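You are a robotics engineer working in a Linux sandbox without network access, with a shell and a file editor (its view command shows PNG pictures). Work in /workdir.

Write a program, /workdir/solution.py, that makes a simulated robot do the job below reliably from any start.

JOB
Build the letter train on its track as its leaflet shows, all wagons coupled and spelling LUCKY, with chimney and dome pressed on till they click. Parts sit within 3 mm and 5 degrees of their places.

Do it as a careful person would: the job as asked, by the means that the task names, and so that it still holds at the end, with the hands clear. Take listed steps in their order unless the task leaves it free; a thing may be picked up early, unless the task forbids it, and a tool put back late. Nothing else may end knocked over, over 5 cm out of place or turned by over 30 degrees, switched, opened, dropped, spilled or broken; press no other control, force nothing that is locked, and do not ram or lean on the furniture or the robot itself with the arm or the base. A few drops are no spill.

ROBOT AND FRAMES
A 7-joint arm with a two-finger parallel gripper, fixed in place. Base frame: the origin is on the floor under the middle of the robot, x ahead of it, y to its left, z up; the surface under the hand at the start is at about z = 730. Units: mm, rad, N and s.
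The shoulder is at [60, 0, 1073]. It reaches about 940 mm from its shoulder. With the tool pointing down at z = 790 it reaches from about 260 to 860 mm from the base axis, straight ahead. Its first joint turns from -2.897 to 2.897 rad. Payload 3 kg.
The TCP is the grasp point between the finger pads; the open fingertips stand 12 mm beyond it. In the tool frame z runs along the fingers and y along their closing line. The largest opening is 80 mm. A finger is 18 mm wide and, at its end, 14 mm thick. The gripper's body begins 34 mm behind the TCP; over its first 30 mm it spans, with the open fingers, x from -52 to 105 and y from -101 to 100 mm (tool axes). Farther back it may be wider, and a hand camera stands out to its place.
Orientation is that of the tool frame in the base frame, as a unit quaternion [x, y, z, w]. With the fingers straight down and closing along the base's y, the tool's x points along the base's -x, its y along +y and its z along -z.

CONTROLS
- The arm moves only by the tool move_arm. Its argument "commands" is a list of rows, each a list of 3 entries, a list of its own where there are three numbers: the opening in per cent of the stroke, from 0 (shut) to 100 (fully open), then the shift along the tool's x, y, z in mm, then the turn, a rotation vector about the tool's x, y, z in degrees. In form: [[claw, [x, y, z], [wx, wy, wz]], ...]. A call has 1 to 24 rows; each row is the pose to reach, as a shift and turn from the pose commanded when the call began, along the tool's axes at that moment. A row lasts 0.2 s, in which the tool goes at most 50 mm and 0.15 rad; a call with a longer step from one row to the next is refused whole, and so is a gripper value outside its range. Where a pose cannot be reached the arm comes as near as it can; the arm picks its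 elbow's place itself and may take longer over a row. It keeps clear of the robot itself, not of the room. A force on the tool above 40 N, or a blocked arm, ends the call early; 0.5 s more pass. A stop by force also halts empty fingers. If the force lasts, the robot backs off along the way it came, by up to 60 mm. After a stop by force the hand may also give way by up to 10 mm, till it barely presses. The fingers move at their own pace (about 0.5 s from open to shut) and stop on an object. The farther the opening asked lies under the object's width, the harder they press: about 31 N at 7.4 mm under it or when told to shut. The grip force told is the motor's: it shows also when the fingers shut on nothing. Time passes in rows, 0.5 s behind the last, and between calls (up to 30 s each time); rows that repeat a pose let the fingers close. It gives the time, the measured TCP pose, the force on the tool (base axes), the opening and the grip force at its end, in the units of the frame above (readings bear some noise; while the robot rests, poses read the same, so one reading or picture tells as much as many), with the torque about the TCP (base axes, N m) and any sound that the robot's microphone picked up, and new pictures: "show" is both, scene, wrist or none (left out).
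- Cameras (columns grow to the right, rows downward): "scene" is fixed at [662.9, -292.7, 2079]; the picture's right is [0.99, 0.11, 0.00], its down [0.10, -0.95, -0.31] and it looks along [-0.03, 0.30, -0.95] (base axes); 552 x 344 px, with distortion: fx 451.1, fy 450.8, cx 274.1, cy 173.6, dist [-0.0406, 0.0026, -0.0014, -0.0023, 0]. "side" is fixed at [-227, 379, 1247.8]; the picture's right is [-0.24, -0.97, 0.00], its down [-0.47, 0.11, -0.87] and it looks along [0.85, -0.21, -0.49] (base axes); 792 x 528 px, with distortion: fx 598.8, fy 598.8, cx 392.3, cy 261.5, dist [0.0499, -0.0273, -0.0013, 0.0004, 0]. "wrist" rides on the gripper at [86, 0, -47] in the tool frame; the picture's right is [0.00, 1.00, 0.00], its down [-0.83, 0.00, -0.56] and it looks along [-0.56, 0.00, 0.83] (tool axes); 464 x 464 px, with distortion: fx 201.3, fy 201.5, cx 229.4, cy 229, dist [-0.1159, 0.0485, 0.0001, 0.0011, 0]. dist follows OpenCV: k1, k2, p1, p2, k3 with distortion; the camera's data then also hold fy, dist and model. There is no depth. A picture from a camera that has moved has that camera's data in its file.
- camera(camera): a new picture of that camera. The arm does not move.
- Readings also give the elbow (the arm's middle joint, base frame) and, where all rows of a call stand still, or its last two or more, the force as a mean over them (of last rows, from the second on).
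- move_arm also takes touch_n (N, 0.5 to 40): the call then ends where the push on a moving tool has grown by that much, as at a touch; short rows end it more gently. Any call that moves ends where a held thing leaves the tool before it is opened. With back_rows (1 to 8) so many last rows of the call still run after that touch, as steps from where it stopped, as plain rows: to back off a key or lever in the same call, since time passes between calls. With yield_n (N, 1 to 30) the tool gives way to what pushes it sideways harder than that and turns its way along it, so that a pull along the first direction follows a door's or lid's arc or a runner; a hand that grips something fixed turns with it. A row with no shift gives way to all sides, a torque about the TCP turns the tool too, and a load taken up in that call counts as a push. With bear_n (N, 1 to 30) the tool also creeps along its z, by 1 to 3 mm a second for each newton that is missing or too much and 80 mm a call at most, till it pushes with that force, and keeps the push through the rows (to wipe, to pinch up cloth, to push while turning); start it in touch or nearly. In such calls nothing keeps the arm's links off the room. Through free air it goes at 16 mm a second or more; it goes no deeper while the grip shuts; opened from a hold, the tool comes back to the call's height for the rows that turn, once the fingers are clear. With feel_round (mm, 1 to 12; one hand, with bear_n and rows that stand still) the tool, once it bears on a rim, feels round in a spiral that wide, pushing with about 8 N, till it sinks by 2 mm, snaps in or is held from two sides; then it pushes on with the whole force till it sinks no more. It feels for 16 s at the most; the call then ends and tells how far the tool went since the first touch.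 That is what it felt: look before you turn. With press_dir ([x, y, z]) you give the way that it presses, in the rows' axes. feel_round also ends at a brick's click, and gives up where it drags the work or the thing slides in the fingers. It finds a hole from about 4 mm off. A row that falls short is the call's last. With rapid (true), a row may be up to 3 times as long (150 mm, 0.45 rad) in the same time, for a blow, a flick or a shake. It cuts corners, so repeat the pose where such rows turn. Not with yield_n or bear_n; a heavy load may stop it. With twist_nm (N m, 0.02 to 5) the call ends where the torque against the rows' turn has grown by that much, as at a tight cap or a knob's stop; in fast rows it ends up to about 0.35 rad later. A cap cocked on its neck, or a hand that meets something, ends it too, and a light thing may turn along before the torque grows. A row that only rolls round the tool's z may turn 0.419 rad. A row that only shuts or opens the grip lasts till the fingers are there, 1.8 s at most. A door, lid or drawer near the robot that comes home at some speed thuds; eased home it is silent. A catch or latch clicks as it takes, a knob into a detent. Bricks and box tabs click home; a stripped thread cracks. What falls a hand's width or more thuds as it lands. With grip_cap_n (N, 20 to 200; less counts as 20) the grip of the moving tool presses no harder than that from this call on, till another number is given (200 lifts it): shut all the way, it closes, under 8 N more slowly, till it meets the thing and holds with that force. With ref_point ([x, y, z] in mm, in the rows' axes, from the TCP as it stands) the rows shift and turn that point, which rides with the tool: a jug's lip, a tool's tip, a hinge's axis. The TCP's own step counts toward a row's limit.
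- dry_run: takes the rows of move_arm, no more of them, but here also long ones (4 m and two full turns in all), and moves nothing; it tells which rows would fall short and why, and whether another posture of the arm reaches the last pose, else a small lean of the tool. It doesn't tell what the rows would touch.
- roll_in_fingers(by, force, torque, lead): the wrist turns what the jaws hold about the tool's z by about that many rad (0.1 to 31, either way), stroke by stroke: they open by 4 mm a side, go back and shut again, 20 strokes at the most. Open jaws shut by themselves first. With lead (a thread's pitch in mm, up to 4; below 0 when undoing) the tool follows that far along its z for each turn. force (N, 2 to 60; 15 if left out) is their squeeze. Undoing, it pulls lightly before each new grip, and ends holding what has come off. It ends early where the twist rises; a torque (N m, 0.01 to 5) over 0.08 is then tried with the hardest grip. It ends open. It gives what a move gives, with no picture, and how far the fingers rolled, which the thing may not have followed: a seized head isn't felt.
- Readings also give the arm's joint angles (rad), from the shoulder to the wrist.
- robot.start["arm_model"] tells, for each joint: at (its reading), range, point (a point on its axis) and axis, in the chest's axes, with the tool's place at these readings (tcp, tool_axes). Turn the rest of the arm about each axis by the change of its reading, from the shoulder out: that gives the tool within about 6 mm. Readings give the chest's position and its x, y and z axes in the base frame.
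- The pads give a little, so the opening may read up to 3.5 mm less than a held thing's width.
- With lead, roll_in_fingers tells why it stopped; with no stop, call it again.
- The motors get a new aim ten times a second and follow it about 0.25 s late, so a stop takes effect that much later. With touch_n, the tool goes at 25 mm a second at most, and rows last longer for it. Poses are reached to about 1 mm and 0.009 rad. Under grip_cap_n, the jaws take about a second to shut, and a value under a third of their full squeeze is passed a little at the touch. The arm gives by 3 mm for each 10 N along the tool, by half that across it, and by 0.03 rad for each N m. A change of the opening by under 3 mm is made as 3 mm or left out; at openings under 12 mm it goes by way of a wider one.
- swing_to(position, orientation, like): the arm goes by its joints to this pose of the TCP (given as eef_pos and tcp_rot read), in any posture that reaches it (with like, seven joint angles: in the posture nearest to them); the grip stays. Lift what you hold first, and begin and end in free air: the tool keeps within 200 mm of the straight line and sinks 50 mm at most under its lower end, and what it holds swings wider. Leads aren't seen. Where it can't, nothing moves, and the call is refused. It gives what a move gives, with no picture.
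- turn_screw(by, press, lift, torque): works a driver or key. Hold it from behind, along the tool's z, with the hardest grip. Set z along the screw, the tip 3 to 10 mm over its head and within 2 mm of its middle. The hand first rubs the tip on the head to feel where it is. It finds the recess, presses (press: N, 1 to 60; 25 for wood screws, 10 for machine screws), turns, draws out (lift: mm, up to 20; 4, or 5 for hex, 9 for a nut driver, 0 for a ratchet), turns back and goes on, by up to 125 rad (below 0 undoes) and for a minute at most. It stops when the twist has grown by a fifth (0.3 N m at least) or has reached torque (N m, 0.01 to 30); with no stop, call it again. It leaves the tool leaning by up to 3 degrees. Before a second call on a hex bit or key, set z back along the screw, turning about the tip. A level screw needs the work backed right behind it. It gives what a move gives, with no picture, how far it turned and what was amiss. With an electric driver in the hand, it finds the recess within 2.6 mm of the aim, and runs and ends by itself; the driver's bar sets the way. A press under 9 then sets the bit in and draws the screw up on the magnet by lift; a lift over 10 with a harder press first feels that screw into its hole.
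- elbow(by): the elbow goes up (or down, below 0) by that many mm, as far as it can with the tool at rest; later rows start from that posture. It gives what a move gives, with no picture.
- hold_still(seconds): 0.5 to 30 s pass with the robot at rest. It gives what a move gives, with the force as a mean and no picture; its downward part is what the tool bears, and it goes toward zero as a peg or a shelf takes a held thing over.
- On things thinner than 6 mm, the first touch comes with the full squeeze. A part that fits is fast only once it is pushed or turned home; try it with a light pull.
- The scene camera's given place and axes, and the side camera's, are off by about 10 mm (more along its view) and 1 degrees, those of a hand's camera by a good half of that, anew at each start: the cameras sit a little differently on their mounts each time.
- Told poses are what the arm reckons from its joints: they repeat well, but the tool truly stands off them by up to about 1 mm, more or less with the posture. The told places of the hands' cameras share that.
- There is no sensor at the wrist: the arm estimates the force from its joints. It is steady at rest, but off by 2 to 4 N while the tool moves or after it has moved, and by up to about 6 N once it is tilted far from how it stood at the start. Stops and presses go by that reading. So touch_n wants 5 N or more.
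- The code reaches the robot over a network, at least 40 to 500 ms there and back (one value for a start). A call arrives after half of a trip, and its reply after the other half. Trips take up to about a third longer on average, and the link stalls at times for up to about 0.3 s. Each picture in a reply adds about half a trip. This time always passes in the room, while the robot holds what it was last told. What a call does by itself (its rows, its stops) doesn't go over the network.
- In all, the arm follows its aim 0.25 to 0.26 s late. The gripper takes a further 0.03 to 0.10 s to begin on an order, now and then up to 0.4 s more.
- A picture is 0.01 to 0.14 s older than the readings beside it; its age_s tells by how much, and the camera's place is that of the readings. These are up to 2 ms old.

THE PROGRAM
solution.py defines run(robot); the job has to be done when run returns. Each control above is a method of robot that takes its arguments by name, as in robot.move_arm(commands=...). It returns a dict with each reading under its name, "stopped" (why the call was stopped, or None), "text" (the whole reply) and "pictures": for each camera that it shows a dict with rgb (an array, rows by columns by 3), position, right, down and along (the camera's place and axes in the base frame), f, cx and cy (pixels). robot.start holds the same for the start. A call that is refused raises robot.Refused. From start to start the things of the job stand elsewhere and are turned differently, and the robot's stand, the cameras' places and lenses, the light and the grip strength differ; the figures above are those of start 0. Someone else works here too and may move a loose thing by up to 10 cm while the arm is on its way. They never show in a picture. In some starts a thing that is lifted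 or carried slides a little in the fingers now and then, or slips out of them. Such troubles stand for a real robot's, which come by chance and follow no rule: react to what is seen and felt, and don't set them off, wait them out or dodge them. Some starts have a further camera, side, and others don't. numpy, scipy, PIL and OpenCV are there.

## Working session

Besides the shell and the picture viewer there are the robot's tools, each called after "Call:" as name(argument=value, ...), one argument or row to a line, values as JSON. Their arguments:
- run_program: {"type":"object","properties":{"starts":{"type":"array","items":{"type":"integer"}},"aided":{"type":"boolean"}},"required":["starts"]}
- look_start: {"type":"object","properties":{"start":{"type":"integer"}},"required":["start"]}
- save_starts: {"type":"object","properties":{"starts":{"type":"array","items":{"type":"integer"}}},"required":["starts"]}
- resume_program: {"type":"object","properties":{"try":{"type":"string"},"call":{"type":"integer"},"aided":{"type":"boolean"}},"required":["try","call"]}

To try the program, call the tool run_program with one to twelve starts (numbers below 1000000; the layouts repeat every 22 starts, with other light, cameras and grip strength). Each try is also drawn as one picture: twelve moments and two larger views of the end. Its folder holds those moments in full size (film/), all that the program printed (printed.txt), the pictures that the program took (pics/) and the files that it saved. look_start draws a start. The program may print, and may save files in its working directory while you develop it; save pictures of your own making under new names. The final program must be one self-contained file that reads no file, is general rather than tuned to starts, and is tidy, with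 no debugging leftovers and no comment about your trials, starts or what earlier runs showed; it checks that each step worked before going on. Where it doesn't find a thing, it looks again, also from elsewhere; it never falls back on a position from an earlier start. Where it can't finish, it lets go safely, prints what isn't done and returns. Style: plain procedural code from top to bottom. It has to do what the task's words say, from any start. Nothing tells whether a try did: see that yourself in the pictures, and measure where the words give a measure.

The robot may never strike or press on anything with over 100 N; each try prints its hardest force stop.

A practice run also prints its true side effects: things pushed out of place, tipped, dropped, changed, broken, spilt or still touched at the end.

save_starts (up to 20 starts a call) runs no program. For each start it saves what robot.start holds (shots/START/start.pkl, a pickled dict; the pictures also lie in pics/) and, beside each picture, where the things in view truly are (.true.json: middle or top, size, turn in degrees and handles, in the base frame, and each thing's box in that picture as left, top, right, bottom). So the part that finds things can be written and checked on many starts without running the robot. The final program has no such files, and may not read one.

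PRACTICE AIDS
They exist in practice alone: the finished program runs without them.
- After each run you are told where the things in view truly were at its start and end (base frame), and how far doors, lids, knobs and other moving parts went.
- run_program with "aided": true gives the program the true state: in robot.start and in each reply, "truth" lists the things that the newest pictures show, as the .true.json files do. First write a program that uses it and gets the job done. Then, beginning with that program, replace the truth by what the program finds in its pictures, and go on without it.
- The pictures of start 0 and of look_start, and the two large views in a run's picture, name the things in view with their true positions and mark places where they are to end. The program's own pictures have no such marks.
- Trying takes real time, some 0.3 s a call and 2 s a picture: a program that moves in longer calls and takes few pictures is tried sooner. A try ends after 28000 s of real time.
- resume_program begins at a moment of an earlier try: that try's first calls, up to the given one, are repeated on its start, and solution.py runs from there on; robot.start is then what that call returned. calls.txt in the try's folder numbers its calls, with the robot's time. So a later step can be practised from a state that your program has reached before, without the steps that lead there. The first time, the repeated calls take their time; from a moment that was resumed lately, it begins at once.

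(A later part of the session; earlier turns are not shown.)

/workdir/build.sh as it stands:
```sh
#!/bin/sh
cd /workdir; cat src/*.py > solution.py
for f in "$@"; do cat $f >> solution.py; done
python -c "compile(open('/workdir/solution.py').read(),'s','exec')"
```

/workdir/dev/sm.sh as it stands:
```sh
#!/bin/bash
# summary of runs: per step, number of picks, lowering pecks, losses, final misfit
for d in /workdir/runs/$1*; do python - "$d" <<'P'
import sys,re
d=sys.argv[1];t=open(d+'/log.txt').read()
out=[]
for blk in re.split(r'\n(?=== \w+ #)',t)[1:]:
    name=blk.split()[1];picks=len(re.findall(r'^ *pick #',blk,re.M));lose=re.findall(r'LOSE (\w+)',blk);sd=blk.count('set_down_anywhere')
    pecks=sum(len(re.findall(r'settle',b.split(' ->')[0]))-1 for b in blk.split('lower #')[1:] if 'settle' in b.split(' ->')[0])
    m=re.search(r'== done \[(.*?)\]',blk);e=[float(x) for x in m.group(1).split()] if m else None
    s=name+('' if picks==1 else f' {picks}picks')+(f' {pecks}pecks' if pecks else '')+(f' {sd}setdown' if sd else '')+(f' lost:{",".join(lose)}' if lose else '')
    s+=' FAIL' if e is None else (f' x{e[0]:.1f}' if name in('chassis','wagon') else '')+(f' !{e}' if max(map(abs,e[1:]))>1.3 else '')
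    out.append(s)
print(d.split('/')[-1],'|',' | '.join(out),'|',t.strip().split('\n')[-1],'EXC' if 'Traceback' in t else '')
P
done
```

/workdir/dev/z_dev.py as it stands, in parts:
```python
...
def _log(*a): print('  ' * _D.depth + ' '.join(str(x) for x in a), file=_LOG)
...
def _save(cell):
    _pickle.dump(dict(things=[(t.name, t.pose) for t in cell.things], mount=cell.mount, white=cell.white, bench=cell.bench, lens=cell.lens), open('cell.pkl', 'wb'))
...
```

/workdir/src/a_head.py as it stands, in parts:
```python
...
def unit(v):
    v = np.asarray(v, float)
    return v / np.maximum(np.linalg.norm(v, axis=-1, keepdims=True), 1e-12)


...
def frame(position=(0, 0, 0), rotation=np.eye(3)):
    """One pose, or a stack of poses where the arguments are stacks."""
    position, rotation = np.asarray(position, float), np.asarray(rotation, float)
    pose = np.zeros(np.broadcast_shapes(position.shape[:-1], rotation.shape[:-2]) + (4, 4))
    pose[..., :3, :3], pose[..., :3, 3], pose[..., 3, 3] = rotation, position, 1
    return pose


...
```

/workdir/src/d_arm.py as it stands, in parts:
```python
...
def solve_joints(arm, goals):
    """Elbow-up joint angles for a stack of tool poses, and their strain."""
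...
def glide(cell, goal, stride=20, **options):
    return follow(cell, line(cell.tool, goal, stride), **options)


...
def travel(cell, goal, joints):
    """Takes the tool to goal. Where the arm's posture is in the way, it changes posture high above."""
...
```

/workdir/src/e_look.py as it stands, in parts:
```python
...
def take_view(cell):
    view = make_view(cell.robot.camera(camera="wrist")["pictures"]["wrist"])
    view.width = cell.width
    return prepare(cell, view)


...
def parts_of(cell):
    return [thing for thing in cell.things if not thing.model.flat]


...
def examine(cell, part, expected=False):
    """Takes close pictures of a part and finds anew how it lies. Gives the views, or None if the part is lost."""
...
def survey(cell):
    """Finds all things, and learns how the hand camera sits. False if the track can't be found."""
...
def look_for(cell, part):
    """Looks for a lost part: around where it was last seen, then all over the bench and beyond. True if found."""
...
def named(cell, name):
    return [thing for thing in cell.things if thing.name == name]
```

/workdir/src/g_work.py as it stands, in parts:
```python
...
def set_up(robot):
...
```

View /workdir/start0/pics/000_side.png

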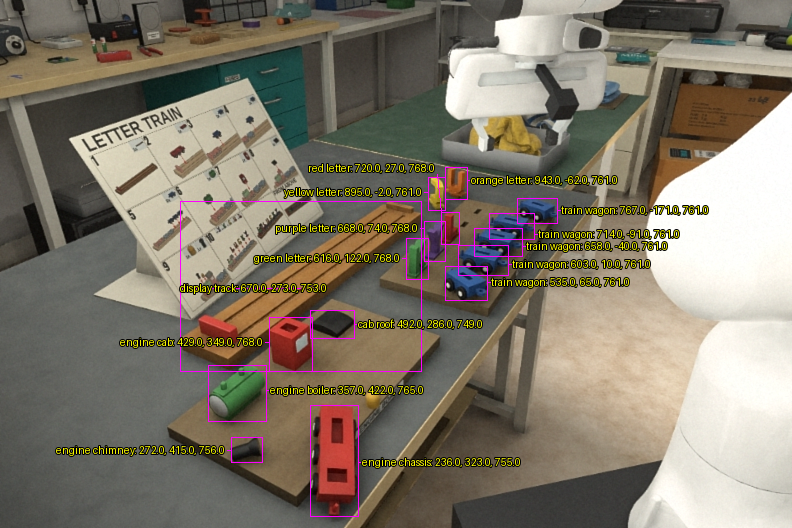

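```bash
cd /workdir && ls /tmp/*.pkl /tmp/tr.txt dev runs | head -120; head -c 2500 /tmp/tr.txt; cat dev/q2.py dev/p5.py; dev/sm.sh 014
```

```text
/tmp/cell0.pkl
/tmp/cell1.pkl
/tmp/cell10.pkl
/tmp/cell13.pkl
/tmp/cell18.pkl
/tmp/cell2.pkl
/tmp/cell20.pkl
/tmp/cell21.pkl
/tmp/cell3.pkl
/tmp/cell5.pkl
/tmp/cell6.pkl
/tmp/cell7.pkl
/tmp/cell8.pkl
/tmp/cell9.pkl
/tmp/tr.txt

dev:
R1.pkl
R2.pkl
R3.pkl
base.py
c1.py
common.py
d1.py
d2.py
d3.py
d4.py
d5.py
d6.py
d7.py
d8.py
d9.py
dimfit.py
ed.py
explore2.py
explore_views.py
geo.py
lg.sh
m1.py
m2.py
mont.py
p1.py
p2.py
p3.py
p4.py
p5.py
pmodels.py
pv.py
q1.py
q2.py
q3.py
q4.py
q5.py
siftcal.py
sm.sh
sol_014.py
x1.py
z_dev.py

runs:
003_start8
004_start0
005_start0
006_start10
006_start13
006_start18
006_start20
006_start21
006_start5
007_start0
007_start8
008_start1
008_start10
008_start13
008_start18
008_start2
008_start20
008_start21
008_start3
008_start5
008_start6
008_start7
008_start9
009_start0
009_start1
010_start1
011_start1
012_start0
013_start0
014_start0
014_start14
014_start15
014_start4
014_start6
014_start9
-- 0
   cab roof [492.0, 286.0, 749.0] [42.0, 48.0, 21.0] -45.0 0 [739.0, 760.0] 
   display track [670.0, 273.0, 753.0] [544.0, 90.0, 46.0] -45.0 0 [730.0, 776.0] 
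   engine boiler [357.0, 422.0, 765.0] [63.0, 34.0, 56.0] -45.0 0 [737.0, 793.0] 
   engine cab [429.0, 349.0, 768.0] [36.0, 38.0, 62.0] -45.0 0 [737.0, 799.0] 
   engine chassis [236.0, 323.0, 755.0] [115.0, 46.0, 28.0] 170.0 19 [722.0, 788.0] 
   engine chimney [272.0, 415.0, 756.0] [21.0, 21.0, 29.0] 165.0 82 [740.0, 771.0] 
   green letter [616.0, 122.0, 768.0] [46.0, 18.0, 63.0] -42.0 0 [737.0, 800.0] 
   orange letter [943.0, -62.0, 761.0] [46.0, 18.0, 63.0] 32.0 0 [730.0, 793.0] 
   purple letter [668.0, 74.0, 768.0] [46.0, 18.0, 63.0] -42.0 0 [737.0, 800.0] 
   red letter [720.0, 27.0, 768.0] [46.0, 18.0, 63.0] -42.0 0 [737.0, 800.0] 
   train wagon [535.0, 65.0, 761.0] [86.0, 46.0, 28.0] 20.0 0 [747.0, 775.0] 
   train wagon [603.0, 10.0, 761.0] [86.0, 46.0, 28.0] 48.0 0 [747.0, 775.0] 
   train wagon [658.0, -40.0, 761.0] [86.0, 46.0, 28.0] 48.0 0 [747.0, 775.0] 
   train wagon [714.0, -91.0, 761.0] [86.0, 46.0, 28.0] 48.0 0 [747.0, 775.0] 
   train wagon [767.0, -171.0, 761.0] [86.0, 46.0, 28.0] 31.0 0 [747.0, 775.0] 
   yellow letter [895.0, -2.0, 761.0] [46.0, 18.0, 63.0] 4.0 0 [730.0, 793.0] 
-- 1
   cab roof [530.0, 349.0, 744.0] [42.0, 48.0, 21.0] -16.0 23 [723.0, 765.0] 
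   display track [640.0, 464.0, 753.0] [544.0, 90.0, 46.0] -44.0 0 [730.0, 776.0] 
   engine boiler [367.0, 560.0, 765.0] [63.0, 34.0, 56.0] -45.0 0 [737.0, 793.0] 
   engine cab [439.0, 487.0, 768.0] [36.0, 38.0, 62.0] -45.0 0 [737.0, 799.0] 
   engine chassis [308.0, 418.0, 758.0] [115.0, 46.0, 28.0] 90.0 19 [725.0, 791.0] 
   engine chimney [276.0, 608.0, 739.0] [21.0, 21.0, 29.0] -172.0 82 [723.0, 754.0] 
   green letter [629.0, 283.0, 768.0] [46.0, 18.0, 63.0] -45.0 0 [737.0, 800.0] 
   orange letter [855.0, 188.0, 761.0] [46.0, 18.0, 63.0] 150.0 0 [730.0, 793.0] 
   purple letter [679.0, 233.0, 768.0] [46.0, 18.0, 63.0] -45.0 0 [737.0, 800.0] 
   red letter [728.0, 184.0, 768.0] [46.0, 18.0, 63.0] -45.0 0 [737.0, 800.0] 
   train wagon [536.0, 221.0, 761.0] [86.0, 46.0, 28.0] 93.0 0 [747.0, 775.0] 
   train wagon [611.0, 172.0, 761.0] [86.0, 46.0, 28.0] 45.0 0 [747.0, 775.0] 
   train wagon [664.0, 119.0, 761.0] [86.0, 46.0, 28.0] 45.0 0 [747.0, 775.0] 
   train wagon [759.0, -73.0, 748.0] [86.0, 46.0, 28.0] -93.0 13 [724.0, 771.0] 
   train wagon [784.0, 123.0, 761.0] [86.0, 46.0, 28.0] -131.0 0 [747.0, from common import *
def make_cell(s):
    d=pickle.load(open(f'/tmp/cell{s}.pkl','rb'));st=pickle.load(open(f'/workdir/shots/{s}/start.pkl','rb'))
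    cell=Bag(things=[Bag(name=n,model=M[n],pose=p) for n,p in d['things']],held=None,table=TABLE,arm=make_arm(st),hand=make_hand(),bench=d['bench'],shunned=[]);note(cell,st)
    return cell
def steps(cell):
    T={t.name:t for t in cell.things};W=[t for t in cell.things if t.name=='wagon']
    W.sort(key=lambda w:apply(inverse(T['track'].pose),w.pose[:3,3])[0])
    S=[(T['chassis'],T['track'],(-182,0,18.5))]+[(w,T['track'],(-85+74*i,0,18.5)) for i,w in enumerate(W)]
    S+=[(T['boiler'],T['chassis'],(-20,0,27.7)),(T['cab'],T['chassis'],(31,0,27.7)),(T['roof'],T['cab'],(0,0,51.7)),(T['chimney'],T['boiler'],(-18.7,0,37.5)),(T['dome'],T['boiler'],(10.3,0,37.5))]
    return S+[(T[n],w,(0,0,27.7)) for n,w in zip('LUCKY',W)]
lean=lambda t:int(np.degrees(np.arccos(np.clip(-t[2,2],-1,1))))
if __name__=='__main__':
  only=[a for a in sys.argv[1:] if not a.isdigit()]
  for s in [int(a) for a in sys.argv[1:] if a.isdigit()]:
    cell=make_cell(s);t0=time.time();o=[]
    for part,base,off in steps(cell):
        seat=Bag(base=base,offset=frame(np.add(off,Z*3.5*part.model.round)),entry=10);txt=part.name+':'
        for hop in range(5):
            if part.pose is None or (only and part.name not in only): break
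            maps=map_room(cell,[part]);p=plan_move(cell,part,seat,maps)
            if p is None: txt+='FAIL';break
            pl=choose_place(cell,part,p,p.grip,maps);new=pl.base.pose@pl.offset
            tw=gap(p.pick.tools@inverse(p.grip.poses[0])@part.model.twins,part.pose)[1].min() if not part.model.round else 0
            txt+=f"{'xyz'[np.abs(p.grip.poses[0,:3,1]).argmax()]}{lean(p.pick.tools)}{'t%d'%round(tw) if tw>5 else ''}/{lean(new@p.grip.poses[0])}({p.cost:.0f})"
            part.pose=new
            if pl.asked is seat: break
            txt+=f">[{'slot' if pl.entry else round(new[2,2],1)}]"
        part.pose=base.pose@frame(off)
        if '>' in txt or 'FAIL' in txt or 't' in txt.split(':')[1] or part.model.round: o.append(txt)
    print(s,round(time.time()-t0),'s',' '.join(o),flush=True)
from p3 import *
import io,contextlib
ORDER=['chassis','cab','L','boiler','K']+['wagon']*5+['Y','C','dome','U','roof','chimney']
DOME={5:(174.6,467.4,757),21:(223.6,630.5,738),20:(508.8,377.9,744.6)}
def compare(t,st):
    c=apply(t.pose,t.model.middle)
    tr=[q for q in st['truth'] if NAMES[q['name']]==t.name]
    if not tr: return '   -'
    q=min(tr,key=lambda q:length(np.array(q['centre'])-c))
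    tilt=np.degrees(np.arccos(t.pose[2,2]));yaw=np.degrees(np.arctan2(t.pose[1,0],t.pose[0,0]))
    per=360/len(t.model.twins);dy=(yaw-q['yaw']+per/2)%per-per/2
    d=c-q['centre']
    bad=length(d)>2.5 or abs(tilt-q['tilt'])>4 or (abs(dy)>4 and q['tilt']<45 and not t.model.round)
    return f"d{d.round(1)} tilt {tilt:.0f}/{q['tilt']} dyaw {dy:.1f}"+(' <<<<<<' if bad else '')
def parts(s,verbose=True):
    with contextlib.redirect_stdout(io.StringIO()): cell,V,st=flats(s)
    t00=time.time();res=[]
    for name in ORDER:
        t0=time.time()
        t=Bag(name=name,model=M[name],pose=None);cell.things.append(t)
        f=search(cell,t,V)
        if f is None: print(s,name,'NONE');continue
        t.pose=f.pose;res.append((t,f,time.time()-t0))
    refine_mount(cell,V,(3,3,2,2))
    for t,f,dt in res:
        c=compare(t,st)
        if verbose or '<<' in c or t.name in('dome',): print(s,t.name,f'm {f.merit:.0f} p {f.paint:.2f} s {f.shown:.2f} e {f.edges:.2f}',c,f'{dt:.1f}s',apply(t.pose,t.model.middle).round() if t.name=='dome' else '',np.round(t.pose[2,2],2) if t.name=='dome' else '')
    print(s,'time',round(time.time()-t00),'min p,e',min(round(f.paint,2) for t,f,_ in res),min(round(f.edges,2) for t,f,_ in res))
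    pickle.dump(dict(things=[(t.name,t.pose) for t in cell.things],mount=cell.mount,white=cell.white,bench=cell.bench),open(f'/tmp/cell{s}.pkl','wb'))
    return cell,V,st
if __name__=='__main__':
    for s in map(int,sys.argv[2:]): parts(s,sys.argv[1]=='v')
014_start0 | chassis x0.6 | wagon 1pecks x-0.3 | wagon x-0.4 | wagon x-1.2 | wagon 2picks lost:wagon x-1.1 | wagon x-0.5 | boiler | cab | roof | chimney | dome | L 2picks 14pecks 1setdown | U | C | K | Y | END t1533 real 1765 cpu 116 
014_start14 | chassis x0.2 | wagon x0.4 | wagon x-0.6 | wagon x-0.6 | wagon 2pecks x-0.1 | wagon 2picks 1pecks x-0.5 | boiler | cab 9picks 8setdown | roof | chimney 0picks FAIL | END t1037 real 1209 cpu 119 
014_start15 | chassis x-0.2 | wagon x0.2 | wagon x0.2 | wagon x-0.2 | wagon x-0.1 | wagon x-0.5 | boiler | cab | roof | chimney | dome | L | U | C | K | Y | END t1127 real 1276 cpu 107 
014_start4 | chassis x0.7 | wagon x0.7 | wagon x-0.4 | wagon x-0.6 | wagon x-0.8 | wagon 2picks x-0.0 | boiler | cab | roof | chimney | dome | L | U | C 2picks | K 1pecks | Y | END t1251 real 1463 cpu 119 
014_start6 | chassis x0.3 | wagon x0.9 | wagon x0.6 | wagon x-0.2 | wagon x-1.3 | wagon 2picks x-0.8 | boiler | cab | roof 1pecks lost:roof,roof,roof | chimney | dome | L | U | C | K | Y 2picks | END t1431 real 1581 cpu 132 
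014_start9 | chassis lost:chassis x0.1 | wagon x-0.7 | wagon x0.5 | wagon x-0.9 | wagon x-1.9 | wagon 3picks x-1.9 | boiler | cab | roof | chimney | dome | L | U 3picks | C | K | Y | END t1337 real 1504 cpu 131 
```

```bash
cd /workdir && ls runs/004_start0/pics | head -40; cat dev/x1.py | head -30; cat dev/pv.py; cat dev/mont.py
```

```text
000_scene.json
000_scene.png
000_side.json
000_side.png
000_wrist.json
000_wrist.png
001_scene.json
001_scene.png
001_wrist.json
001_wrist.png
002_wrist.json
002_wrist.png
003_wrist.json
003_wrist.png
004_wrist.json
004_wrist.png
006_wrist.json
006_wrist.png
007_scene.json
007_scene.png
007_wrist.json
007_wrist.png
008_scene.json
008_scene.png
008_wrist.json
008_wrist.png
009_wrist.json
009_wrist.png
010_wrist.json
010_wrist.png
011_wrist.json
011_wrist.png
014_wrist.json
014_wrist.png
016_wrist.json
016_wrist.png
017_wrist.json
017_wrist.png
019_wrist.json
019_wrist.png
def _run(robot):
    cell = _restore(robot, '/workdir/runs/009_start0', 357)
    steps = {p.name: (p, s) for p, s in list_steps(cell)}
    rng = np.random.default_rng(0)
    for name, cases in (('chimney', [(0,30,200,15)]*3+[(0,15,200,14.5)]*5+[(0,8,200,14)]*3+[(5.5,0,200,13.5)]*3+[(3,0,200,13.5)]*3), ('dome', [(0,30,200,15)]*3+[(0,15,200,14.5)]*4+[(0,0,20,14)]*4+[(0,0,200,14)]*4), ('chimney', [(0,0,20,13.5)]*6)):
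        part = named(cell, name)[0]
        examine(cell, part)
        for k, (dx, pitch, cap, h) in enumerate(cases):
            yaw = rng.uniform(-30, 30)
            base = frame(part.pose[:3, 3] + Z * (h + (pitch > 0) * 1.5), turn(Z, 135 + yaw) @ turn(Y, 180 + pitch)) @ frame((dx - pitch * .05, 0, 0))
            cell.opening = 34
            travel(cell, shifted(base, Z * 36), solve_joints(cell.arm, base[None])[0][0]); settle(cell, shifted(base, Z * 36), 0 * Z, .5)
            glide(cell, base, 4, touch_n=8)
            cell.opening = 0; follow(cell, [cell.tool] * 6, grip_cap_n=cap); w = cell.width; ff = cell.reply['finger_force']
            glide(cell, shifted(base, Z * 8), 3); glide(cell, shifted(base, Z * .3), 2)
            set_opening(cell, 34); glide(cell, shifted(base, Z * 40), 8); set_opening(cell, 80)
            ok = update(cell, part, [take_view(cell)], stiffness(2, 1))
            _log('TRY', name, round(yaw), dx, pitch, cap, 'width', w, ff, 'free' if ok else 'STUCK')
            if not ok:
                if not examine(cell, part): return
# usage: pv.py RUNDIR n1 n2 ... [-o overlay] [-z zoom crop]  -> /tmp/v.png ; n = picture number as in log
import sys,glob,pickle,os,json
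import numpy as np,cv2
run=sys.argv[1]; ns=[int(a) for a in sys.argv[2:] if a.isdigit()]
run=run if os.path.isdir(run) else glob.glob(f'/workdir/runs/{run}*')[0]
fs=sorted([f for f in glob.glob(run+'/pics/*_wrist.png') if not os.path.basename(f).startswith('000_')],key=lambda f:int(os.path.basename(f).split('_')[0]))
ov='-o' in sys.argv
if ov:
    exec(open('/workdir/dev/common.py').read()); shots={s['n']:s for s in pickle.load(open(run+'/shots.pkl','rb'))}
ims=[]
for n in ns:
    im=cv2.imread(fs[n-1]);k=3 if '-z' in sys.argv else 1
    im=cv2.resize(im,None,fx=k,fy=k,interpolation=cv2.INTER_CUBIC)
    if ov:
        j=json.load(open(fs[n-1][:-3]+'json'));j['rgb']=cv2.imread(fs[n-1])[...,::-1];v=make_view(j);s=shots[n];v.pose=s['told']@s['mount'];v.hidden=np.zeros((464,464),bool)
        T=[Bag(model=M[a],pose=p) for a,p in s['things'] if p is not None and a]
        for t in T:
            idx,_=visible_edges(v,t.model,t.pose,[o for o in T if o is not t])
            for p in project(v,apply(inverse(v.pose)@t.pose,t.model.edges.points[idx])): cv2.circle(im,tuple(((p+.5)*k-.5).round().astype(int).tolist()),0 if k==1 else 1,(255,255,0),-1)
    if k==3: im=im[165*3:375*3,125*3:335*3]
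    cv2.putText(im,str(n),(5,20),0,.7,(255,255,255),2);ims.append(im)
c=min(len(ims),2 if '-z' in sys.argv else 3)
while len(ims)%c: ims.append(ims[0]*0)
cv2.imwrite('/tmp/v.png',np.vstack([np.hstack(ims[i:i+c]) for i in range(0,len(ims),c)]))
import sys,cv2,numpy as np
def mont(files,out,cols=2,scale=2,crop=None):
    ims=[]
    for f in files:
        im=cv2.imread(f) if isinstance(f,str) else f
        if crop: im=im[crop[1]:crop[3],crop[0]:crop[2]]
        ims.append(cv2.resize(im,None,fx=scale,fy=scale,interpolation=cv2.INTER_CUBIC))
    h=max(i.shape[0] for i in ims);w=max(i.shape[1] for i in ims)
    ims=[np.pad(i,((0,h-i.shape[0]),(0,w-i.shape[1]),(0,0))) for i in ims]
    while len(ims)%cols: ims.append(ims[0]*0)
    cv2.imwrite(out,np.vstack([np.hstack(ims[i:i+cols]) for i in range(0,len(ims),cols)]))
if __name__=='__main__':
    crop=None if sys.argv[4]=='-' else [int(x) for x in sys.argv[4].split(',')]
    mont(sys.argv[5:],sys.argv[1],int(sys.argv[2]),float(sys.argv[3]),crop)
```

```bash
cd /workdir && python dev/mont.py /tmp/v.png 2 1 - runs/004_start0/pics/002_wrist.png runs/004_start0/pics/003_wrist.png runs/004_start0/pics/004_wrist.png runs/004_start0/pics/006_wrist.png
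```

```text
(no output)
```

View /tmp/v.png

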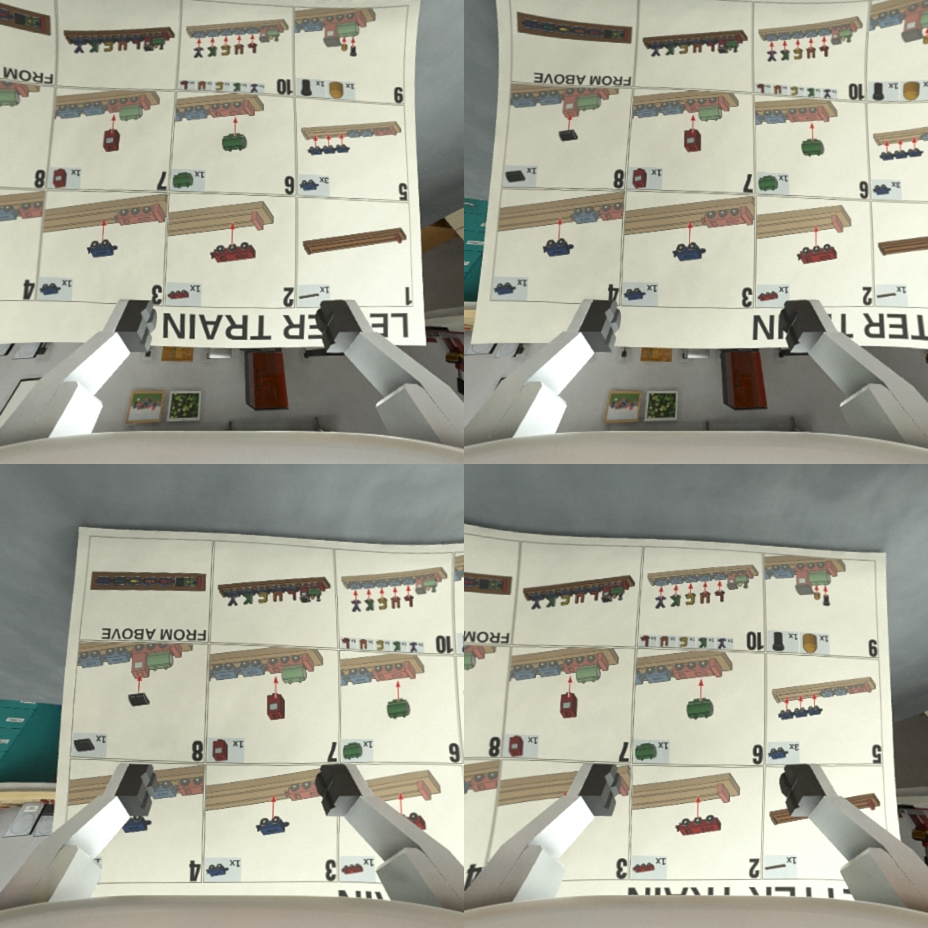

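```bash
cd /workdir && cat > dev/x1.py <<'E'
def _run(robot):
    cell = set_up(robot)
    survey(cell)
    if abs(robot.start['eef_pos'][0] - 477.6) < .3 and abs(robot.start['eef_pos'][1] - 26.8) < .3:
        L = named(cell, 'leaflet')[0].pose
        up = L[:3, :3] @ unit((0, 141, 263)); right = L[:3, 0]; n = np.cross(right, up)
        for x, h in ((152, 42), (152, 42), (-165, 35), (-70, 118), (25, 200), (25, 118), (-70, 200)):
            P = L[:3, 3] + x * right + h * up
            R = np.c_[-up, np.cross(-n, -up), -n]
            tool = frame(P + up * 72 + n * 21, R); back = tool @ frame(-Z * 70)
            q, s = solve_joints(cell.arm, back[None])
            _log('leaf', x, h, s)
            if not np.isfinite(s[0]):
                continue
            if travel(cell, back, q[0]):
                glide(cell, tool, 10, touch_n=6); take_view(cell); _log('pic', _D.pics); glide(cell, back, 10)
        return
    for p in parts_of(cell):
        if p.pose is None: look_for(cell, p)
        if p.pose is not None and (p.pose[2, 2] < .98 or p.model.round or p.name == 'roof'): examine(cell, p)
    _save(cell)
E
./build.sh dev/z_dev.py dev/x1.py
```

```text
(no output)
```

Call:
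run_program(
  starts=[0,8,11,12,16,17,19],
)

```text
start 0: the program ran to its end; ended at 190 s after 66 calls; force stops 0; side effects: none; picture: runs/015_start0/film.png
truly, at the start (base frame, mm): display track middle [670.0, 273.0, 753.0], turned -45.0 degrees; engine chassis middle [236.0, 323.0, 755.0], turned 170.0 degrees; engine boiler middle [357.0, 422.0, 765.0], turned -45.0 degrees; engine cab middle [429.0, 349.0, 768.0], turned -45.0 degrees; cab roof middle [492.0, 286.0, 749.0], turned -45.0 degrees; train wagon middle [535.0, 65.0, 761.0], turned 20.0 degrees; red letter middle [720.0, 27.0, 768.0], turned -42.0 degrees; train wagon middle [603.0, 10.0, 761.0], turned 48.0 degrees; orange letter middle [943.0, -62.0, 761.0], turned 32.0 degrees; train wagon middle [658.0, -40.0, 761.0], turned 48.0 degrees; yellow letter middle [895.0, -2.0, 761.0], turned 4.0 degrees; train wagon middle [714.0, -91.0, 761.0], turned 48.0 degrees; green letter middle [616.0, 122.0, 768.0], turned -42.0 degrees; train wagon middle [767.0, -171.0, 761.0], turned 31.0 degrees; purple letter middle [668.0, 74.0, 768.0], turned -42.0 degrees; engine chimney middle [272.0, 415.0, 756.0], turned 165.0 degrees
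truly, at the end (base frame, mm): display track middle [670.0, 273.0, 753.0], turned -45.0 degrees; engine chassis middle [236.0, 323.0, 755.0], turned 170.0 degrees; engine boiler middle [357.0, 422.0, 765.0], turned -45.0 degrees; engine cab middle [429.0, 349.0, 768.0], turned -45.0 degrees; cab roof middle [492.0, 286.0, 749.0], turned -45.0 degrees; train wagon middle [535.0, 65.0, 761.0], turned 20.0 degrees; red letter middle [720.0, 27.0, 768.0], turned -42.0 degrees; train wagon middle [603.0, 10.0, 761.0], turned 48.0 degrees; orange letter middle [943.0, -62.0, 761.0], turned 32.0 degrees; train wagon middle [658.0, -40.0, 761.0], turned 48.0 degrees; yellow letter middle [895.0, -2.0, 761.0], turned 4.0 degrees; train wagon middle [714.0, -91.0, 761.0], turned 48.0 degrees; green letter middle [616.0, 122.0, 768.0], turned -42.0 degrees; train wagon middle [767.0, -171.0, 761.0], turned 31.0 degrees; purple letter middle [668.0, 74.0, 768.0], turned -42.0 degrees; engine chimney middle [272.0, 415.0, 756.0], turned 165.0 degrees

start 8: the program ran to its end; ended at 167 s after 64 calls; force stops 0; side effects: none; picture: runs/015_start8/film.png
truly, at the start (base frame, mm): display track middle [427.0, 741.0, 753.0], turned -176.0 degrees; engine chassis middle [-28.0, 474.0, 761.0], turned -96.0 degrees; engine boiler middle [-71.0, 588.0, 765.0], turned -4.0 degrees; engine cab middle [30.0, 580.0, 768.0], turned -4.0 degrees; cab roof middle [120.0, 574.0, 749.0], turned -4.0 degrees; train wagon middle [272.0, 469.0, 752.0], turned -88.0 degrees; red letter middle [464.0, 563.0, 768.0], turned 1.0 degrees; train wagon middle [391.0, 471.0, 761.0], turned 91.0 degrees; orange letter middle [696.0, 439.0, 761.0], turned -151.0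 degrees; train wagon middle [472.0, 495.0, 761.0], turned 79.0 degrees; yellow letter middle [534.0, 564.0, 768.0], turned 1.0 degrees; train wagon middle [566.0, 465.0, 761.0], turned 25.0 degrees; green letter middle [371.0, 639.0, 761.0], turned 12.0 degrees; train wagon middle [701.0, 522.0, 744.0], turned 132.0 degrees; purple letter middle [394.0, 562.0, 768.0], turned 1.0 degrees; engine chimney middle [136.0, 458.0, 756.0], turned 120.0 degrees
truly, at the end (base frame, mm): display track middle [427.0, 741.0, 753.0], turned -176.0 degrees; engine chassis middle [-28.0, 474.0, 761.0], turned -96.0 degrees; engine boiler middle [-71.0, 588.0, 765.0], turned -4.0 degrees; engine cab middle [30.0, 580.0, 768.0], turned -4.0 degrees; cab roof middle [120.0, 574.0, 749.0], turned -4.0 degrees; train wagon middle [272.0, 469.0, 752.0], turned -88.0 degrees; red letter middle [464.0, 563.0, 768.0], turned 1.0 degrees; train wagon middle [391.0, 471.0, 761.0], turned 91.0 degrees; orange letter middle [696.0, 439.0, 761.0], turned -151.0 degrees; train wagon middle [472.0, 495.0, 761.0], turned 79.0 degrees; yellow letter middle [534.0, 564.0, 768.0], turned 1.0 degrees; train wagon middle [566.0, 465.0, 761.0], turned 25.0 degrees; green letter middle [371.0, 639.0, 761.0], turned 12.0 degrees; train wagon middle [701.0, 522.0, 744.0], turned 132.0 degrees; purple letter middle [394.0, 562.0, 768.0], turned 1.0 degrees; engine chimney middle [136.0, 458.0, 756.0], turned 120.0 degrees

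start 11: the program ran to its end; ended at 216 s after 76 calls; force stops 0; side effects: none; picture: runs/015_start11/film.png
truly, at the start (base frame, mm): display track middle [726.0, 428.0, 753.0], turned -42.0 degrees; engine chassis middle [432.0, 444.0, 761.0], turned 125.0 degrees; engine boiler middle [425.0, 562.0, 765.0], turned -45.0 degrees; engine cab middle [497.0, 490.0, 768.0], turned -45.0 degrees; cab roof middle [579.0, 318.0, 742.0], turned 78.0 degrees; train wagon middle [630.0, 243.0, 761.0], turned 72.0 degrees; red letter middle [799.0, 184.0, 768.0], turned -45.0 degrees; train wagon middle [657.0, 147.0, 761.0], turned -143.0 degrees; orange letter middle [857.0, -73.0, 761.0], turned -130.0 degrees; train wagon middle [734.0, 119.0, 761.0], turned 45.0 degrees; yellow letter middle [849.0, 135.0, 768.0], turned -45.0 degrees; train wagon middle [948.0, 121.0, 751.0], turned -117.0 degrees; green letter middle [700.0, 283.0, 768.0], turned -45.0 degrees; train wagon middle [757.0, 18.0, 753.0], turned 148.0 degrees; purple letter middle [749.0, 233.0, 768.0], turned -45.0 degrees; engine chimney middle [357.0, 389.0, 739.0], turned -129.0 degrees
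truly, at the end (base frame, mm): display track middle [726.0, 428.0, 753.0], turned -42.0 degrees; engine chassis middle [432.0, 444.0, 761.0], turned 125.0 degrees; engine boiler middle [425.0, 562.0, 765.0], turned -45.0 degrees; engine cab middle [497.0, 490.0, 768.0], turned -45.0 degrees; cab roof middle [579.0, 318.0, 742.0], turned 78.0 degrees; train wagon middle [630.0, 243.0, 761.0], turned 72.0 degrees; red letter middle [799.0, 184.0, 768.0], turned -45.0 degrees; train wagon middle [657.0, 147.0, 761.0], turned -143.0 degrees; orange letter middle [857.0, -73.0, 761.0], turned -130.0 degrees; train wagon middle [734.0, 119.0, 761.0], turned 45.0 degrees; yellow letter middle [849.0, 135.0, 768.0], turned -45.0 degrees; train wagon middle [948.0, 121.0, 751.0], turned -117.0 degrees; green letter middle [700.0, 283.0, 768.0], turned -45.0 degrees; train wagon middle [757.0, 18.0, 753.0], turned 148.0 degrees; purple letter middle [749.0, 233.0, 768.0], turned -45.0 degrees; engine chimney middle [357.0, 389.0, 739.0], turned -129.0 degrees

start 12: the program ran to its end; ended at 182 s after 69 calls; force stops 0; side effects: none; picture: runs/015_start12/film.png
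truly, at the start (base frame, mm): display track middle [582.0, 386.0, 753.0], turned -43.0 degrees; engine chassis middle [211.0, 332.0, 752.0], turned -55.0 degrees; engine boiler middle [289.0, 482.0, 765.0], turned -45.0 degrees; engine cab middle [361.0, 410.0, 768.0], turned -45.0 degrees; cab roof middle [509.0, 306.0, 740.0], turned 155.0 degrees; train wagon middle [439.0, 179.0, 753.0], turned 96.0 degrees; red letter middle [658.0, 113.0, 768.0], turned -45.0 degrees; train wagon middle [540.0, 102.0, 761.0], turned 45.0 degrees; orange letter middle [841.0, -3.0, 761.0], turned -143.0 degrees; train wagon middle [604.0, 12.0, 761.0], turned -172.0 degrees; yellow letter middle [807.0, 78.0, 761.0], turned 79.0 degrees; train wagon middle [796.0, -84.0, 744.0], turned -155.0 degrees; green letter middle [559.0, 212.0, 768.0], turned -45.0 degrees; train wagon middle [699.0, -57.0, 761.0], turned 45.0 degrees; purple letter middle [677.0, 202.0, 748.0], turned -53.0 degrees; engine chimney middle [270.0, 445.0, 756.0], turned 46.0 degrees
truly, at the end (base frame, mm): display track middle [582.0, 386.0, 753.0], turned -43.0 degrees; engine chassis middle [211.0, 332.0, 752.0], turned -55.0 degrees; engine boiler middle [289.0, 482.0, 765.0], turned -45.0 degrees; engine cab middle [361.0, 410.0, 768.0], turned -45.0 degrees; cab roof middle [509.0, 306.0, 740.0], turned 155.0 degrees; train wagon middle [439.0, 179.0, 753.0], turned 96.0 degrees; red letter middle [658.0, 113.0, 768.0], turned -45.0 degrees; train wagon middle [540.0, 102.0, 761.0], turned 45.0 degrees; orange letter middle [841.0, -3.0, 761.0], turned -143.0 degrees; train wagon middle [604.0, 12.0, 761.0], turned -172.0 degrees; yellow letter middle [807.0, 78.0, 761.0], turned 79.0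 degrees; train wagon middle [796.0, -84.0, 744.0], turned -155.0 degrees; green letter middle [559.0, 212.0, 768.0], turned -45.0 degrees; train wagon middle [699.0, -57.0, 761.0], turned 45.0 degrees; purple letter middle [677.0, 202.0, 748.0], turned -53.0 degrees; engine chimney middle [270.0, 445.0, 756.0], turned 46.0 degrees

start 16: the program ran to its end; ended at 776 s after 326 calls; force stops 0; side effects: none; picture: runs/015_start16/film.png
truly, at the start (base frame, mm): display track middle [628.0, 575.0, 753.0], turned -42.0 degrees; engine chassis middle [272.0, 494.0, 752.0], turned -38.0 degrees; engine boiler middle [360.0, 623.0, 765.0], turned -45.0 degrees; engine cab middle [431.0, 552.0, 768.0], turned -45.0 degrees; cab roof middle [540.0, 430.0, 744.0], turned 148.0 degrees; train wagon middle [534.0, 299.0, 761.0], turned -157.0 degrees; red letter middle [802.0, 326.0, 738.0], turned -39.0 degrees; train wagon middle [611.0, 243.0, 761.0], turned 45.0 degrees; orange letter middle [867.0, 89.0, 761.0], turned -89.0 degrees; train wagon middle [664.0, 190.0, 761.0], turned 45.0 degrees; yellow letter middle [895.0, 202.0, 761.0], turned -56.0 degrees; train wagon middle [717.0, 137.0, 761.0], turned 45.0 degrees; green letter middle [629.0, 354.0, 768.0], turned -45.0 degrees; train wagon middle [742.0, 19.0, 752.0], turned -99.0 degrees; purple letter middle [679.0, 304.0, 768.0], turned -45.0 degrees; engine chimney middle [435.0, 428.0, 756.0], turned 81.0 degrees
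truly, at the end (base frame, mm): display track middle [628.0, 575.0, 753.0], turned -42.0 degrees; engine chassis middle [272.0, 494.0, 752.0], turned -38.0 degrees; engine boiler middle [360.0, 623.0, 765.0], turned -45.0 degrees; engine cab middle [431.0, 552.0, 768.0], turned -45.0 degrees; cab roof middle [554.0, 422.0, 742.0], turned 148.0 degrees; train wagon middle [534.0, 299.0, 761.0], turned -157.0 degrees; red letter middle [802.0, 326.0, 738.0], turned -39.0 degrees; train wagon middle [611.0, 243.0, 761.0], turned 45.0 degrees; orange letter middle [867.0, 89.0, 761.0], turned -89.0 degrees; train wagon middle [664.0, 190.0, 761.0], turned 45.0 degrees; yellow letter middle [895.0, 202.0, 761.0], turned -56.0 degrees; train wagon middle [717.0, 137.0, 761.0], turned 45.0 degrees; green letter middle [629.0, 354.0, 768.0], turned -45.0 degrees; train wagon middle [742.0, 19.0, 752.0], turned -99.0 degrees; purple letter middle [679.0, 304.0, 768.0], turned -45.0 degrees; engine chimney middle [435.0, 428.0, 756.0], turned 81.0 degrees

start 17: the program ran to its end; ended at 120 s after 161 calls; force stops 0; side effects: none; picture: runs/015_start17/film.png
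truly, at the start (base frame, mm): display track middle [312.0, 742.0, 753.0], turned 180.0 degrees; engine chassis middle [-5.0, 492.0, 761.0], turned 61.0 degrees; engine boiler middle [-93.0, 604.0, 765.0], turned 0.0 degrees; engine cab middle [8.0, 604.0, 768.0], turned 0.0 degrees; cab roof middle [98.0, 603.0, 749.0], turned 0.0 degrees; train wagon middle [250.0, 478.0, 761.0], turned -133.0 degrees; red letter middle [435.0, 595.0, 768.0], turned 0.0 degrees; train wagon middle [360.0, 504.0, 761.0], turned 90.0 degrees; orange letter middle [663.0, 472.0, 761.0], turned -76.0 degrees; train wagon middle [435.0, 504.0, 761.0], turned 90.0 degrees; yellow letter middle [665.0, 641.0, 761.0], turned -42.0 degrees; train wagon middle [510.0, 504.0, 761.0], turned 90.0 degrees; green letter middle [295.0, 595.0, 768.0], turned 0.0 degrees; train wagon middle [577.0, 537.0, 761.0], turned 80.0 degrees; purple letter middle [365.0, 595.0, 768.0], turned 0.0 degrees; engine chimney middle [124.0, 486.0, 756.0], turned -143.0 degrees
truly, at the end (base frame, mm): display track middle [312.0, 742.0, 753.0], turned 180.0 degrees; engine chassis middle [-5.0, 492.0, 761.0], turned 61.0 degrees; engine boiler middle [-93.0, 604.0, 765.0], turned 0.0 degrees; engine cab middle [8.0, 604.0, 768.0], turned 0.0 degrees; cab roof middle [98.0, 603.0, 749.0], turned 0.0 degrees; train wagon middle [250.0, 478.0, 761.0], turned -133.0 degrees; red letter middle [435.0, 595.0, 768.0], turned 0.0 degrees; train wagon middle [360.0, 504.0, 761.0], turned 90.0 degrees; orange letter middle [663.0, 472.0, 761.0], turned -76.0 degrees; train wagon middle [435.0, 504.0, 761.0], turned 90.0 degrees; yellow letter middle [665.0, 641.0, 761.0], turned -42.0 degrees; train wagon middle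 [510.0, 504.0, 761.0], turned 90.0 degrees; green letter middle [295.0, 595.0, 768.0], turned 0.0 degrees; train wagon middle [577.0, 537.0, 761.0], turned 80.0 degrees; purple letter middle [365.0, 595.0, 768.0], turned 0.0 degrees; engine chimney middle [124.0, 486.0, 756.0], turned -143.0 degrees
^^^^^^
  File "solution.py", line 742, in search
    for place in colour_peaks(thing.model, evidence, cell.bench, tries)]
                 ~~~~~~~~~~~~^^^^^^^^^^^^^^^^^^^^^^^^^^^^^^^^^^^^^^^^^^
  File "solution.py", line 688, in colour_peaks
    votes = np.maximum(votes / watchers - .2, 0).reshape([len(values) for values in ranges])
ValueError: cannot reshape array of size 1 into shape (186,86,8)

start 19: the program ran to its end; ended at 217 s after 77 calls; force stops 0; side effects: none; picture: runs/015_start19/film.png
truly, at the start (base frame, mm): display track middle [530.0, 363.0, 753.0], turned -46.0 degrees; engine chassis middle [109.0, 405.0, 761.0], turned 161.0 degrees; engine boiler middle [226.0, 488.0, 765.0], turned -53.0 degrees; engine cab middle [288.0, 407.0, 768.0], turned -53.0 degrees; cab roof middle [410.0, 288.0, 743.0], turned -116.0 degrees; train wagon middle [370.0, 167.0, 752.0], turned 51.0 degrees; red letter middle [599.0, 118.0, 768.0], turned -46.0 degrees; train wagon middle [481.0, 109.0, 761.0], turned 44.0 degrees; orange letter middle [780.0, -33.0, 761.0], turned 39.0 degrees; train wagon middle [532.0, 55.0, 761.0], turned 44.0 degrees; yellow letter middle [816.0, 49.0, 738.0], turned -58.0 degrees; train wagon middle [587.0, 13.0, 761.0], turned -145.0 degrees; green letter middle [502.0, 220.0, 768.0], turned -46.0 degrees; train wagon middle [638.0, -111.0, 752.0], turned -143.0 degrees; purple letter middle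 [550.0, 169.0, 768.0], turned -46.0 degrees; engine chimney middle [234.0, 389.0, 756.0], turned 103.0 degrees
truly, at the end (base frame, mm): display track middle [530.0, 363.0, 753.0], turned -46.0 degrees; engine chassis middle [109.0, 405.0, 761.0], turned 161.0 degrees; engine boiler middle [226.0, 488.0, 765.0], turned -53.0 degrees; engine cab middle [288.0, 407.0, 768.0], turned -53.0 degrees; cab roof middle [410.0, 288.0, 743.0], turned -116.0 degrees; train wagon middle [370.0, 167.0, 752.0], turned 51.0 degrees; red letter middle [599.0, 118.0, 768.0], turned -46.0 degrees; train wagon middle [481.0, 109.0, 761.0], turned 44.0 degrees; orange letter middle [780.0, -33.0, 761.0], turned 39.0 degrees; train wagon middle [532.0, 55.0, 761.0], turned 44.0 degrees; yellow letter middle [816.0, 49.0, 738.0], turned -58.0 degrees; train wagon middle [587.0, 13.0, 761.0], turned -145.0 degrees; green letter middle [502.0, 220.0, 768.0], turned -46.0 degrees; train wagon middle [638.0, -111.0, 752.0], turned -143.0 degrees; purple letter middle [550.0, 169.0, 768.0], turned -46.0 degrees; engine chimney middle [234.0, 389.0, 756.0], turned 103.0 degrees
```

```bash
cd /workdir && grep -h "leaf \|^pic" runs/015_start0/log.txt; for s in 8 17; do echo "--- $s"; grep -v "^ *refit" runs/015_start$s/log.txt | cut -c1-170 | grep -v "search \(chassis\|cab\|L\|boiler\|K\|wagon\|Y\|C\|U\) m" | head -14; done; echo --- 16;  grep -v "^ *refit" runs/015_start16/log.txt | cut -c1-130 | sed -n '14,52p'
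```

```text
leaf 152 42 [0.58]
pic 19
leaf 152 42 [0.58]
pic 20
leaf -165 35 [1.32]
pic 21
leaf -70 118 [0.77]
pic 22
leaf 25 200 [0.55]
pic 23
leaf 25 118 [0.65]
pic 24
leaf -70 200 [0.76]
pic 25
--- 8
  search dome m23 p-0.01 s0.68 e0.78 (array([ 17., 635., 739.]), array([0.05, 0.03, 1.  ]))
  search roof m252 p0.77 s0.83 e0.93 (array([120., 573., 749.]), array([0., 0., 1.]))
  search chimney m97 p0.76 s0.74 e0.75 (array([136., 458., 756.]), array([-0.32, -0.94,  0.12]))
  examine dome #30
   -> True [ 17.4 635.2 740. ] up [ 0.02 -0.01  1.  ] [-0.38 -0.11  0.83] [ 0.1  2.1 73.9]
mount [-1.19 -0.68 -0.27] [-0.1 -0.9 -0.1] white [-0.03 -0.03] [('track', '[-14.97   6.69   0.02] [ -0.1  -0.1 179.9]'), ('engine board', '[-438.27 -175.42   -0.97] [-0. 
examine wagon #37
 -> True [271.7 468.7 751.5] up [0.   0.43 0.9 ] [-0.16  0.09  0.05] [ 0.2  0.1 -0.1]
examine dome #44
 -> True [ 17.2 635.3 739.9] up [-0.02 -0.    1.  ] [-0.24 -0.03 -0.13] [  0.3  -0.2 140.6]
examine roof #51
 -> True [119.9 573.4 749.6] up [0. 0. 1.] [-0.23  0.2   0.3 ] [ 0.1 -0.   0.1]
examine chimney #58
  travel True [1.4 0.4] q [ 1.41  0.3   0.    2.51  0.01  0.37 -3.05] now [ 0.53  0.44  0.78  2.47 -0.69  0.49 -2.55]
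--- 17
  travel True [0.4 0.3] q [ 2.02  0.36 -0.    2.02 -0.05  0.74  1.27] now [ 0.06 -1.38  1.59  1.92  1.38  1.46  0.5 ]
  #3 t15 move_arm z1300.1 F[-0.9  0.1 -1.6] w80.1  out of reach, approached as far as the arm can: row 12 (row 12: the arm would meet the robot's body; short by 42.0 mm a
  travel False [427.   68.7] q [ 1.77  0.34  0.    2.06  0.05  0.73 -1.14] now [ 0.01 -1.39  0.76  1.89  1.6   1.96 -0.5 ]
  #6 t17 move_arm z1313.2 F[-0.4  0.3 -2.9] w80.1  out of reach, approached as far as the arm can: row 1 (row 1: the arm would meet the robot's body; short by 36.0 mm and
  #7 t18 move_arm z1313.2 F[-0.4  0.4 -3.1] w80.1  out of reach, approached as far as the arm can: row 1 (row 1: the arm would meet the robot's body; short by 10.0 mm and
  travel False [435.9  82.1] q [ 1.76  0.39  0.    1.97  0.05  0.77 -1.41] now [ 0.01 -1.38  0.76  1.89  1.6   1.96 -0.51]
  #9 t19 move_arm z1313.2 F[-0.4  0.4 -3.1] w80.1  out of reach, approached as far as the arm can: row 1 (row 1: the arm would meet the robot's body; short by 40.0 mm and
  #10 t20 move_arm z1313.2 F[-0.4  0.4 -3.1] w80.1  out of reach, approached as far as the arm can: row 1 (row 1: the arm would meet the robot's body; short by 10.0 mm an
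  travel False [440.9  96.1] q [ 1.76  0.45  0.    1.88  0.05  0.82 -1.68] now [ 0.01 -1.38  0.76  1.89  1.6   1.96 -0.51]
  #12 t21 move_arm z1313.2 F[-0.4  0.3 -3.2] w80.1  out of reach, approached as far as the arm can: row 1 (row 1: the arm would meet the robot's body; short by 42.0 mm an
  #13 t22 move_arm z1313.2 F[-0.4  0.4 -3.2] w80.1  out of reach, approached as far as the arm can: row 1 (row 1: the arm would meet the robot's body; short by 10.0 mm an
  travel False [445.1 110.2] q [ 1.77  0.51  0.    1.78  0.04  0.86 -1.93] now [ 0.01 -1.38  0.76  1.89  1.6   1.96 -0.51]
  #15 t23 move_arm z1313.2 F[-0.4  0.4 -3.1] w80.1  out of reach, approached as far as the arm can: row 1 (row 1: the arm would meet the robot's body; short by 41.0 mm an
  #16 t23 move_arm z1313.2 F[-0.4  0.4 -3.2] w80.1  out of reach, approached as far as the arm can: row 1 (row 1: the arm would meet the robot's body; short by 10.0 mm an
--- 16
  search dome m19 p-0.14 s0.68 e0.80 (array([326., 437., 739.]), array([-0.04, -0.01,  1.  ]))
  search U m281 p0.71 s0.75 e0.69 (array([867.,  89., 761.]), array([-0., -0.,  1.]))
  search roof m196 p0.99 s1.14 e0.17 (array([532., 408., 734.]), array([ 0.54, -0.04,  0.84]))
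  search chimney m109 p0.69 s0.77 e0.79 (array([435., 429., 755.]), array([-0.46,  0.87,  0.15]))
  examine dome #30
    travel True [0.3 0.4] q [ 1.02  0.43 -0.    2.35 -0.03  0.39 -3.41] now [ 0.16  0.63  0.77  2.29 -0.87  0.59 -2.82]
   -> True [326.6 437.2 739.7] up [-0.02 -0.01  1.  ] [0.44 0.42 0.84] [  3.1  -0.1 -86.8]
mount [ 2.81 -0.9   0.3 ] [0.1 0.  0.2] white [-0.   -0.07] [('track', '[-11.17  -1.16  -0.02] [ 0.1  0.  -0.2]'), ('engine board'
examine chassis #38
  travel True [0.6 0.2] q [ 1.16  0.42  0.    2.17  0.01  0.59 -3.03] now [ 0.31  0.63  0.84  2.13 -0.71  0.73 -2.56]
 -> True [271.9 494.1 751.9] up [-0.    0.43  0.9 ] [-0.16  0.26  0.42] [ 0.2  0.  -0.1]
examine L #44
 -> True [801.8 325.9 738.1] up [ 0.   -1.   -0.04] [ 0.09 -0.47 -0.38] [-0.1  0.2 -0.1]
look_for #51
  search wagon None 
  search wagon None 
  search wagon None 
  search wagon None 
  search wagon None 
  search roof m-2 p0.12 s0.12 e0.28 (array([238., 513., 742.]), array([-0.69, -0.65, -0.32]))
  search wagon None 
  search wagon None 
  search wagon None 
  search wagon None 
  search wagon None 
  search roof m73 p0.84 s0.48 e0.34 (array([513., 409., 756.]), array([-0.02, -0.52, -0.85]))
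  examine roof #64
    LOSE roof
   -> False
  search wagon None 
  search wagon None 
  search wagon None 
  search wagon None 
  search wagon None 
  search roof m208 p0.96 s1.19 e0.29 (array([488., 359., 733.]), array([0.32, 0.21, 0.92]))
  examine roof #76
    travel True [0.9 0.2] q [ 0.69  0.52  0.    2.15  0.03  0.51 -2.73] now [-0.16  0.77  0.83  2.09 -0.87  0.72 -2.15]
    LOSE roof
   -> False
```

```bash
cd /workdir && grep -v "^ *refit" runs/015_start16/log.txt | cut -c1-110 | sed -n '1,13p'; grep -c "search wagon None" runs/015_start16/log.txt; python dev/pv.py 015_start16 4 7 8 10 11 13 -o
```

```text
  travel True [0.6 0.3] q [ 1.37  0.87 -0.    1.19 -0.02  0.86 -3.07] now [ 0.89  1.05  0.81  1.15 -0.82  1.01
  search chassis m775 p0.94 s0.71 e0.90 (array([272., 494., 751.]), array([0.  , 0.42, 0.91]))
  search cab m470 p0.98 s0.71 e1.02 (array([431., 552., 768.]), array([-0., -0.,  1.]))
  search L m327 p0.99 s1.05 e0.75 (array([802., 326., 738.]), array([ 0.  , -1.  , -0.04]))
  search boiler m341 p0.92 s0.56 e0.69 (array([360., 623., 765.]), array([-0., -0.,  1.]))
  search K m346 p0.98 s0.85 e0.76 (array([629., 354., 768.]), array([0., 0., 1.]))
  search wagon None 
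  search wagon None 
  search wagon None 
  search wagon None 
  search wagon None 
  search Y m308 p0.96 s0.75 e0.81 (array([679., 304., 768.]), array([-0., -0.,  1.]))
  search C m363 p0.99 s0.85 e0.78 (array([895., 202., 761.]), array([0.  , 0.01, 1.  ]))
40Traceback (most recent call last):
  File "/workdir/dev/pv.py", line 9, in <module>
    exec(open('/workdir/dev/common.py').read()); shots={s['n']:s for s in pickle.load(open(run+'/shots.pkl','rb'))}
                                                                                           ~~~^~~~~~~~~~~~~
TypeError: unsupported operand type(s) for +: 'function' and 'str'
```

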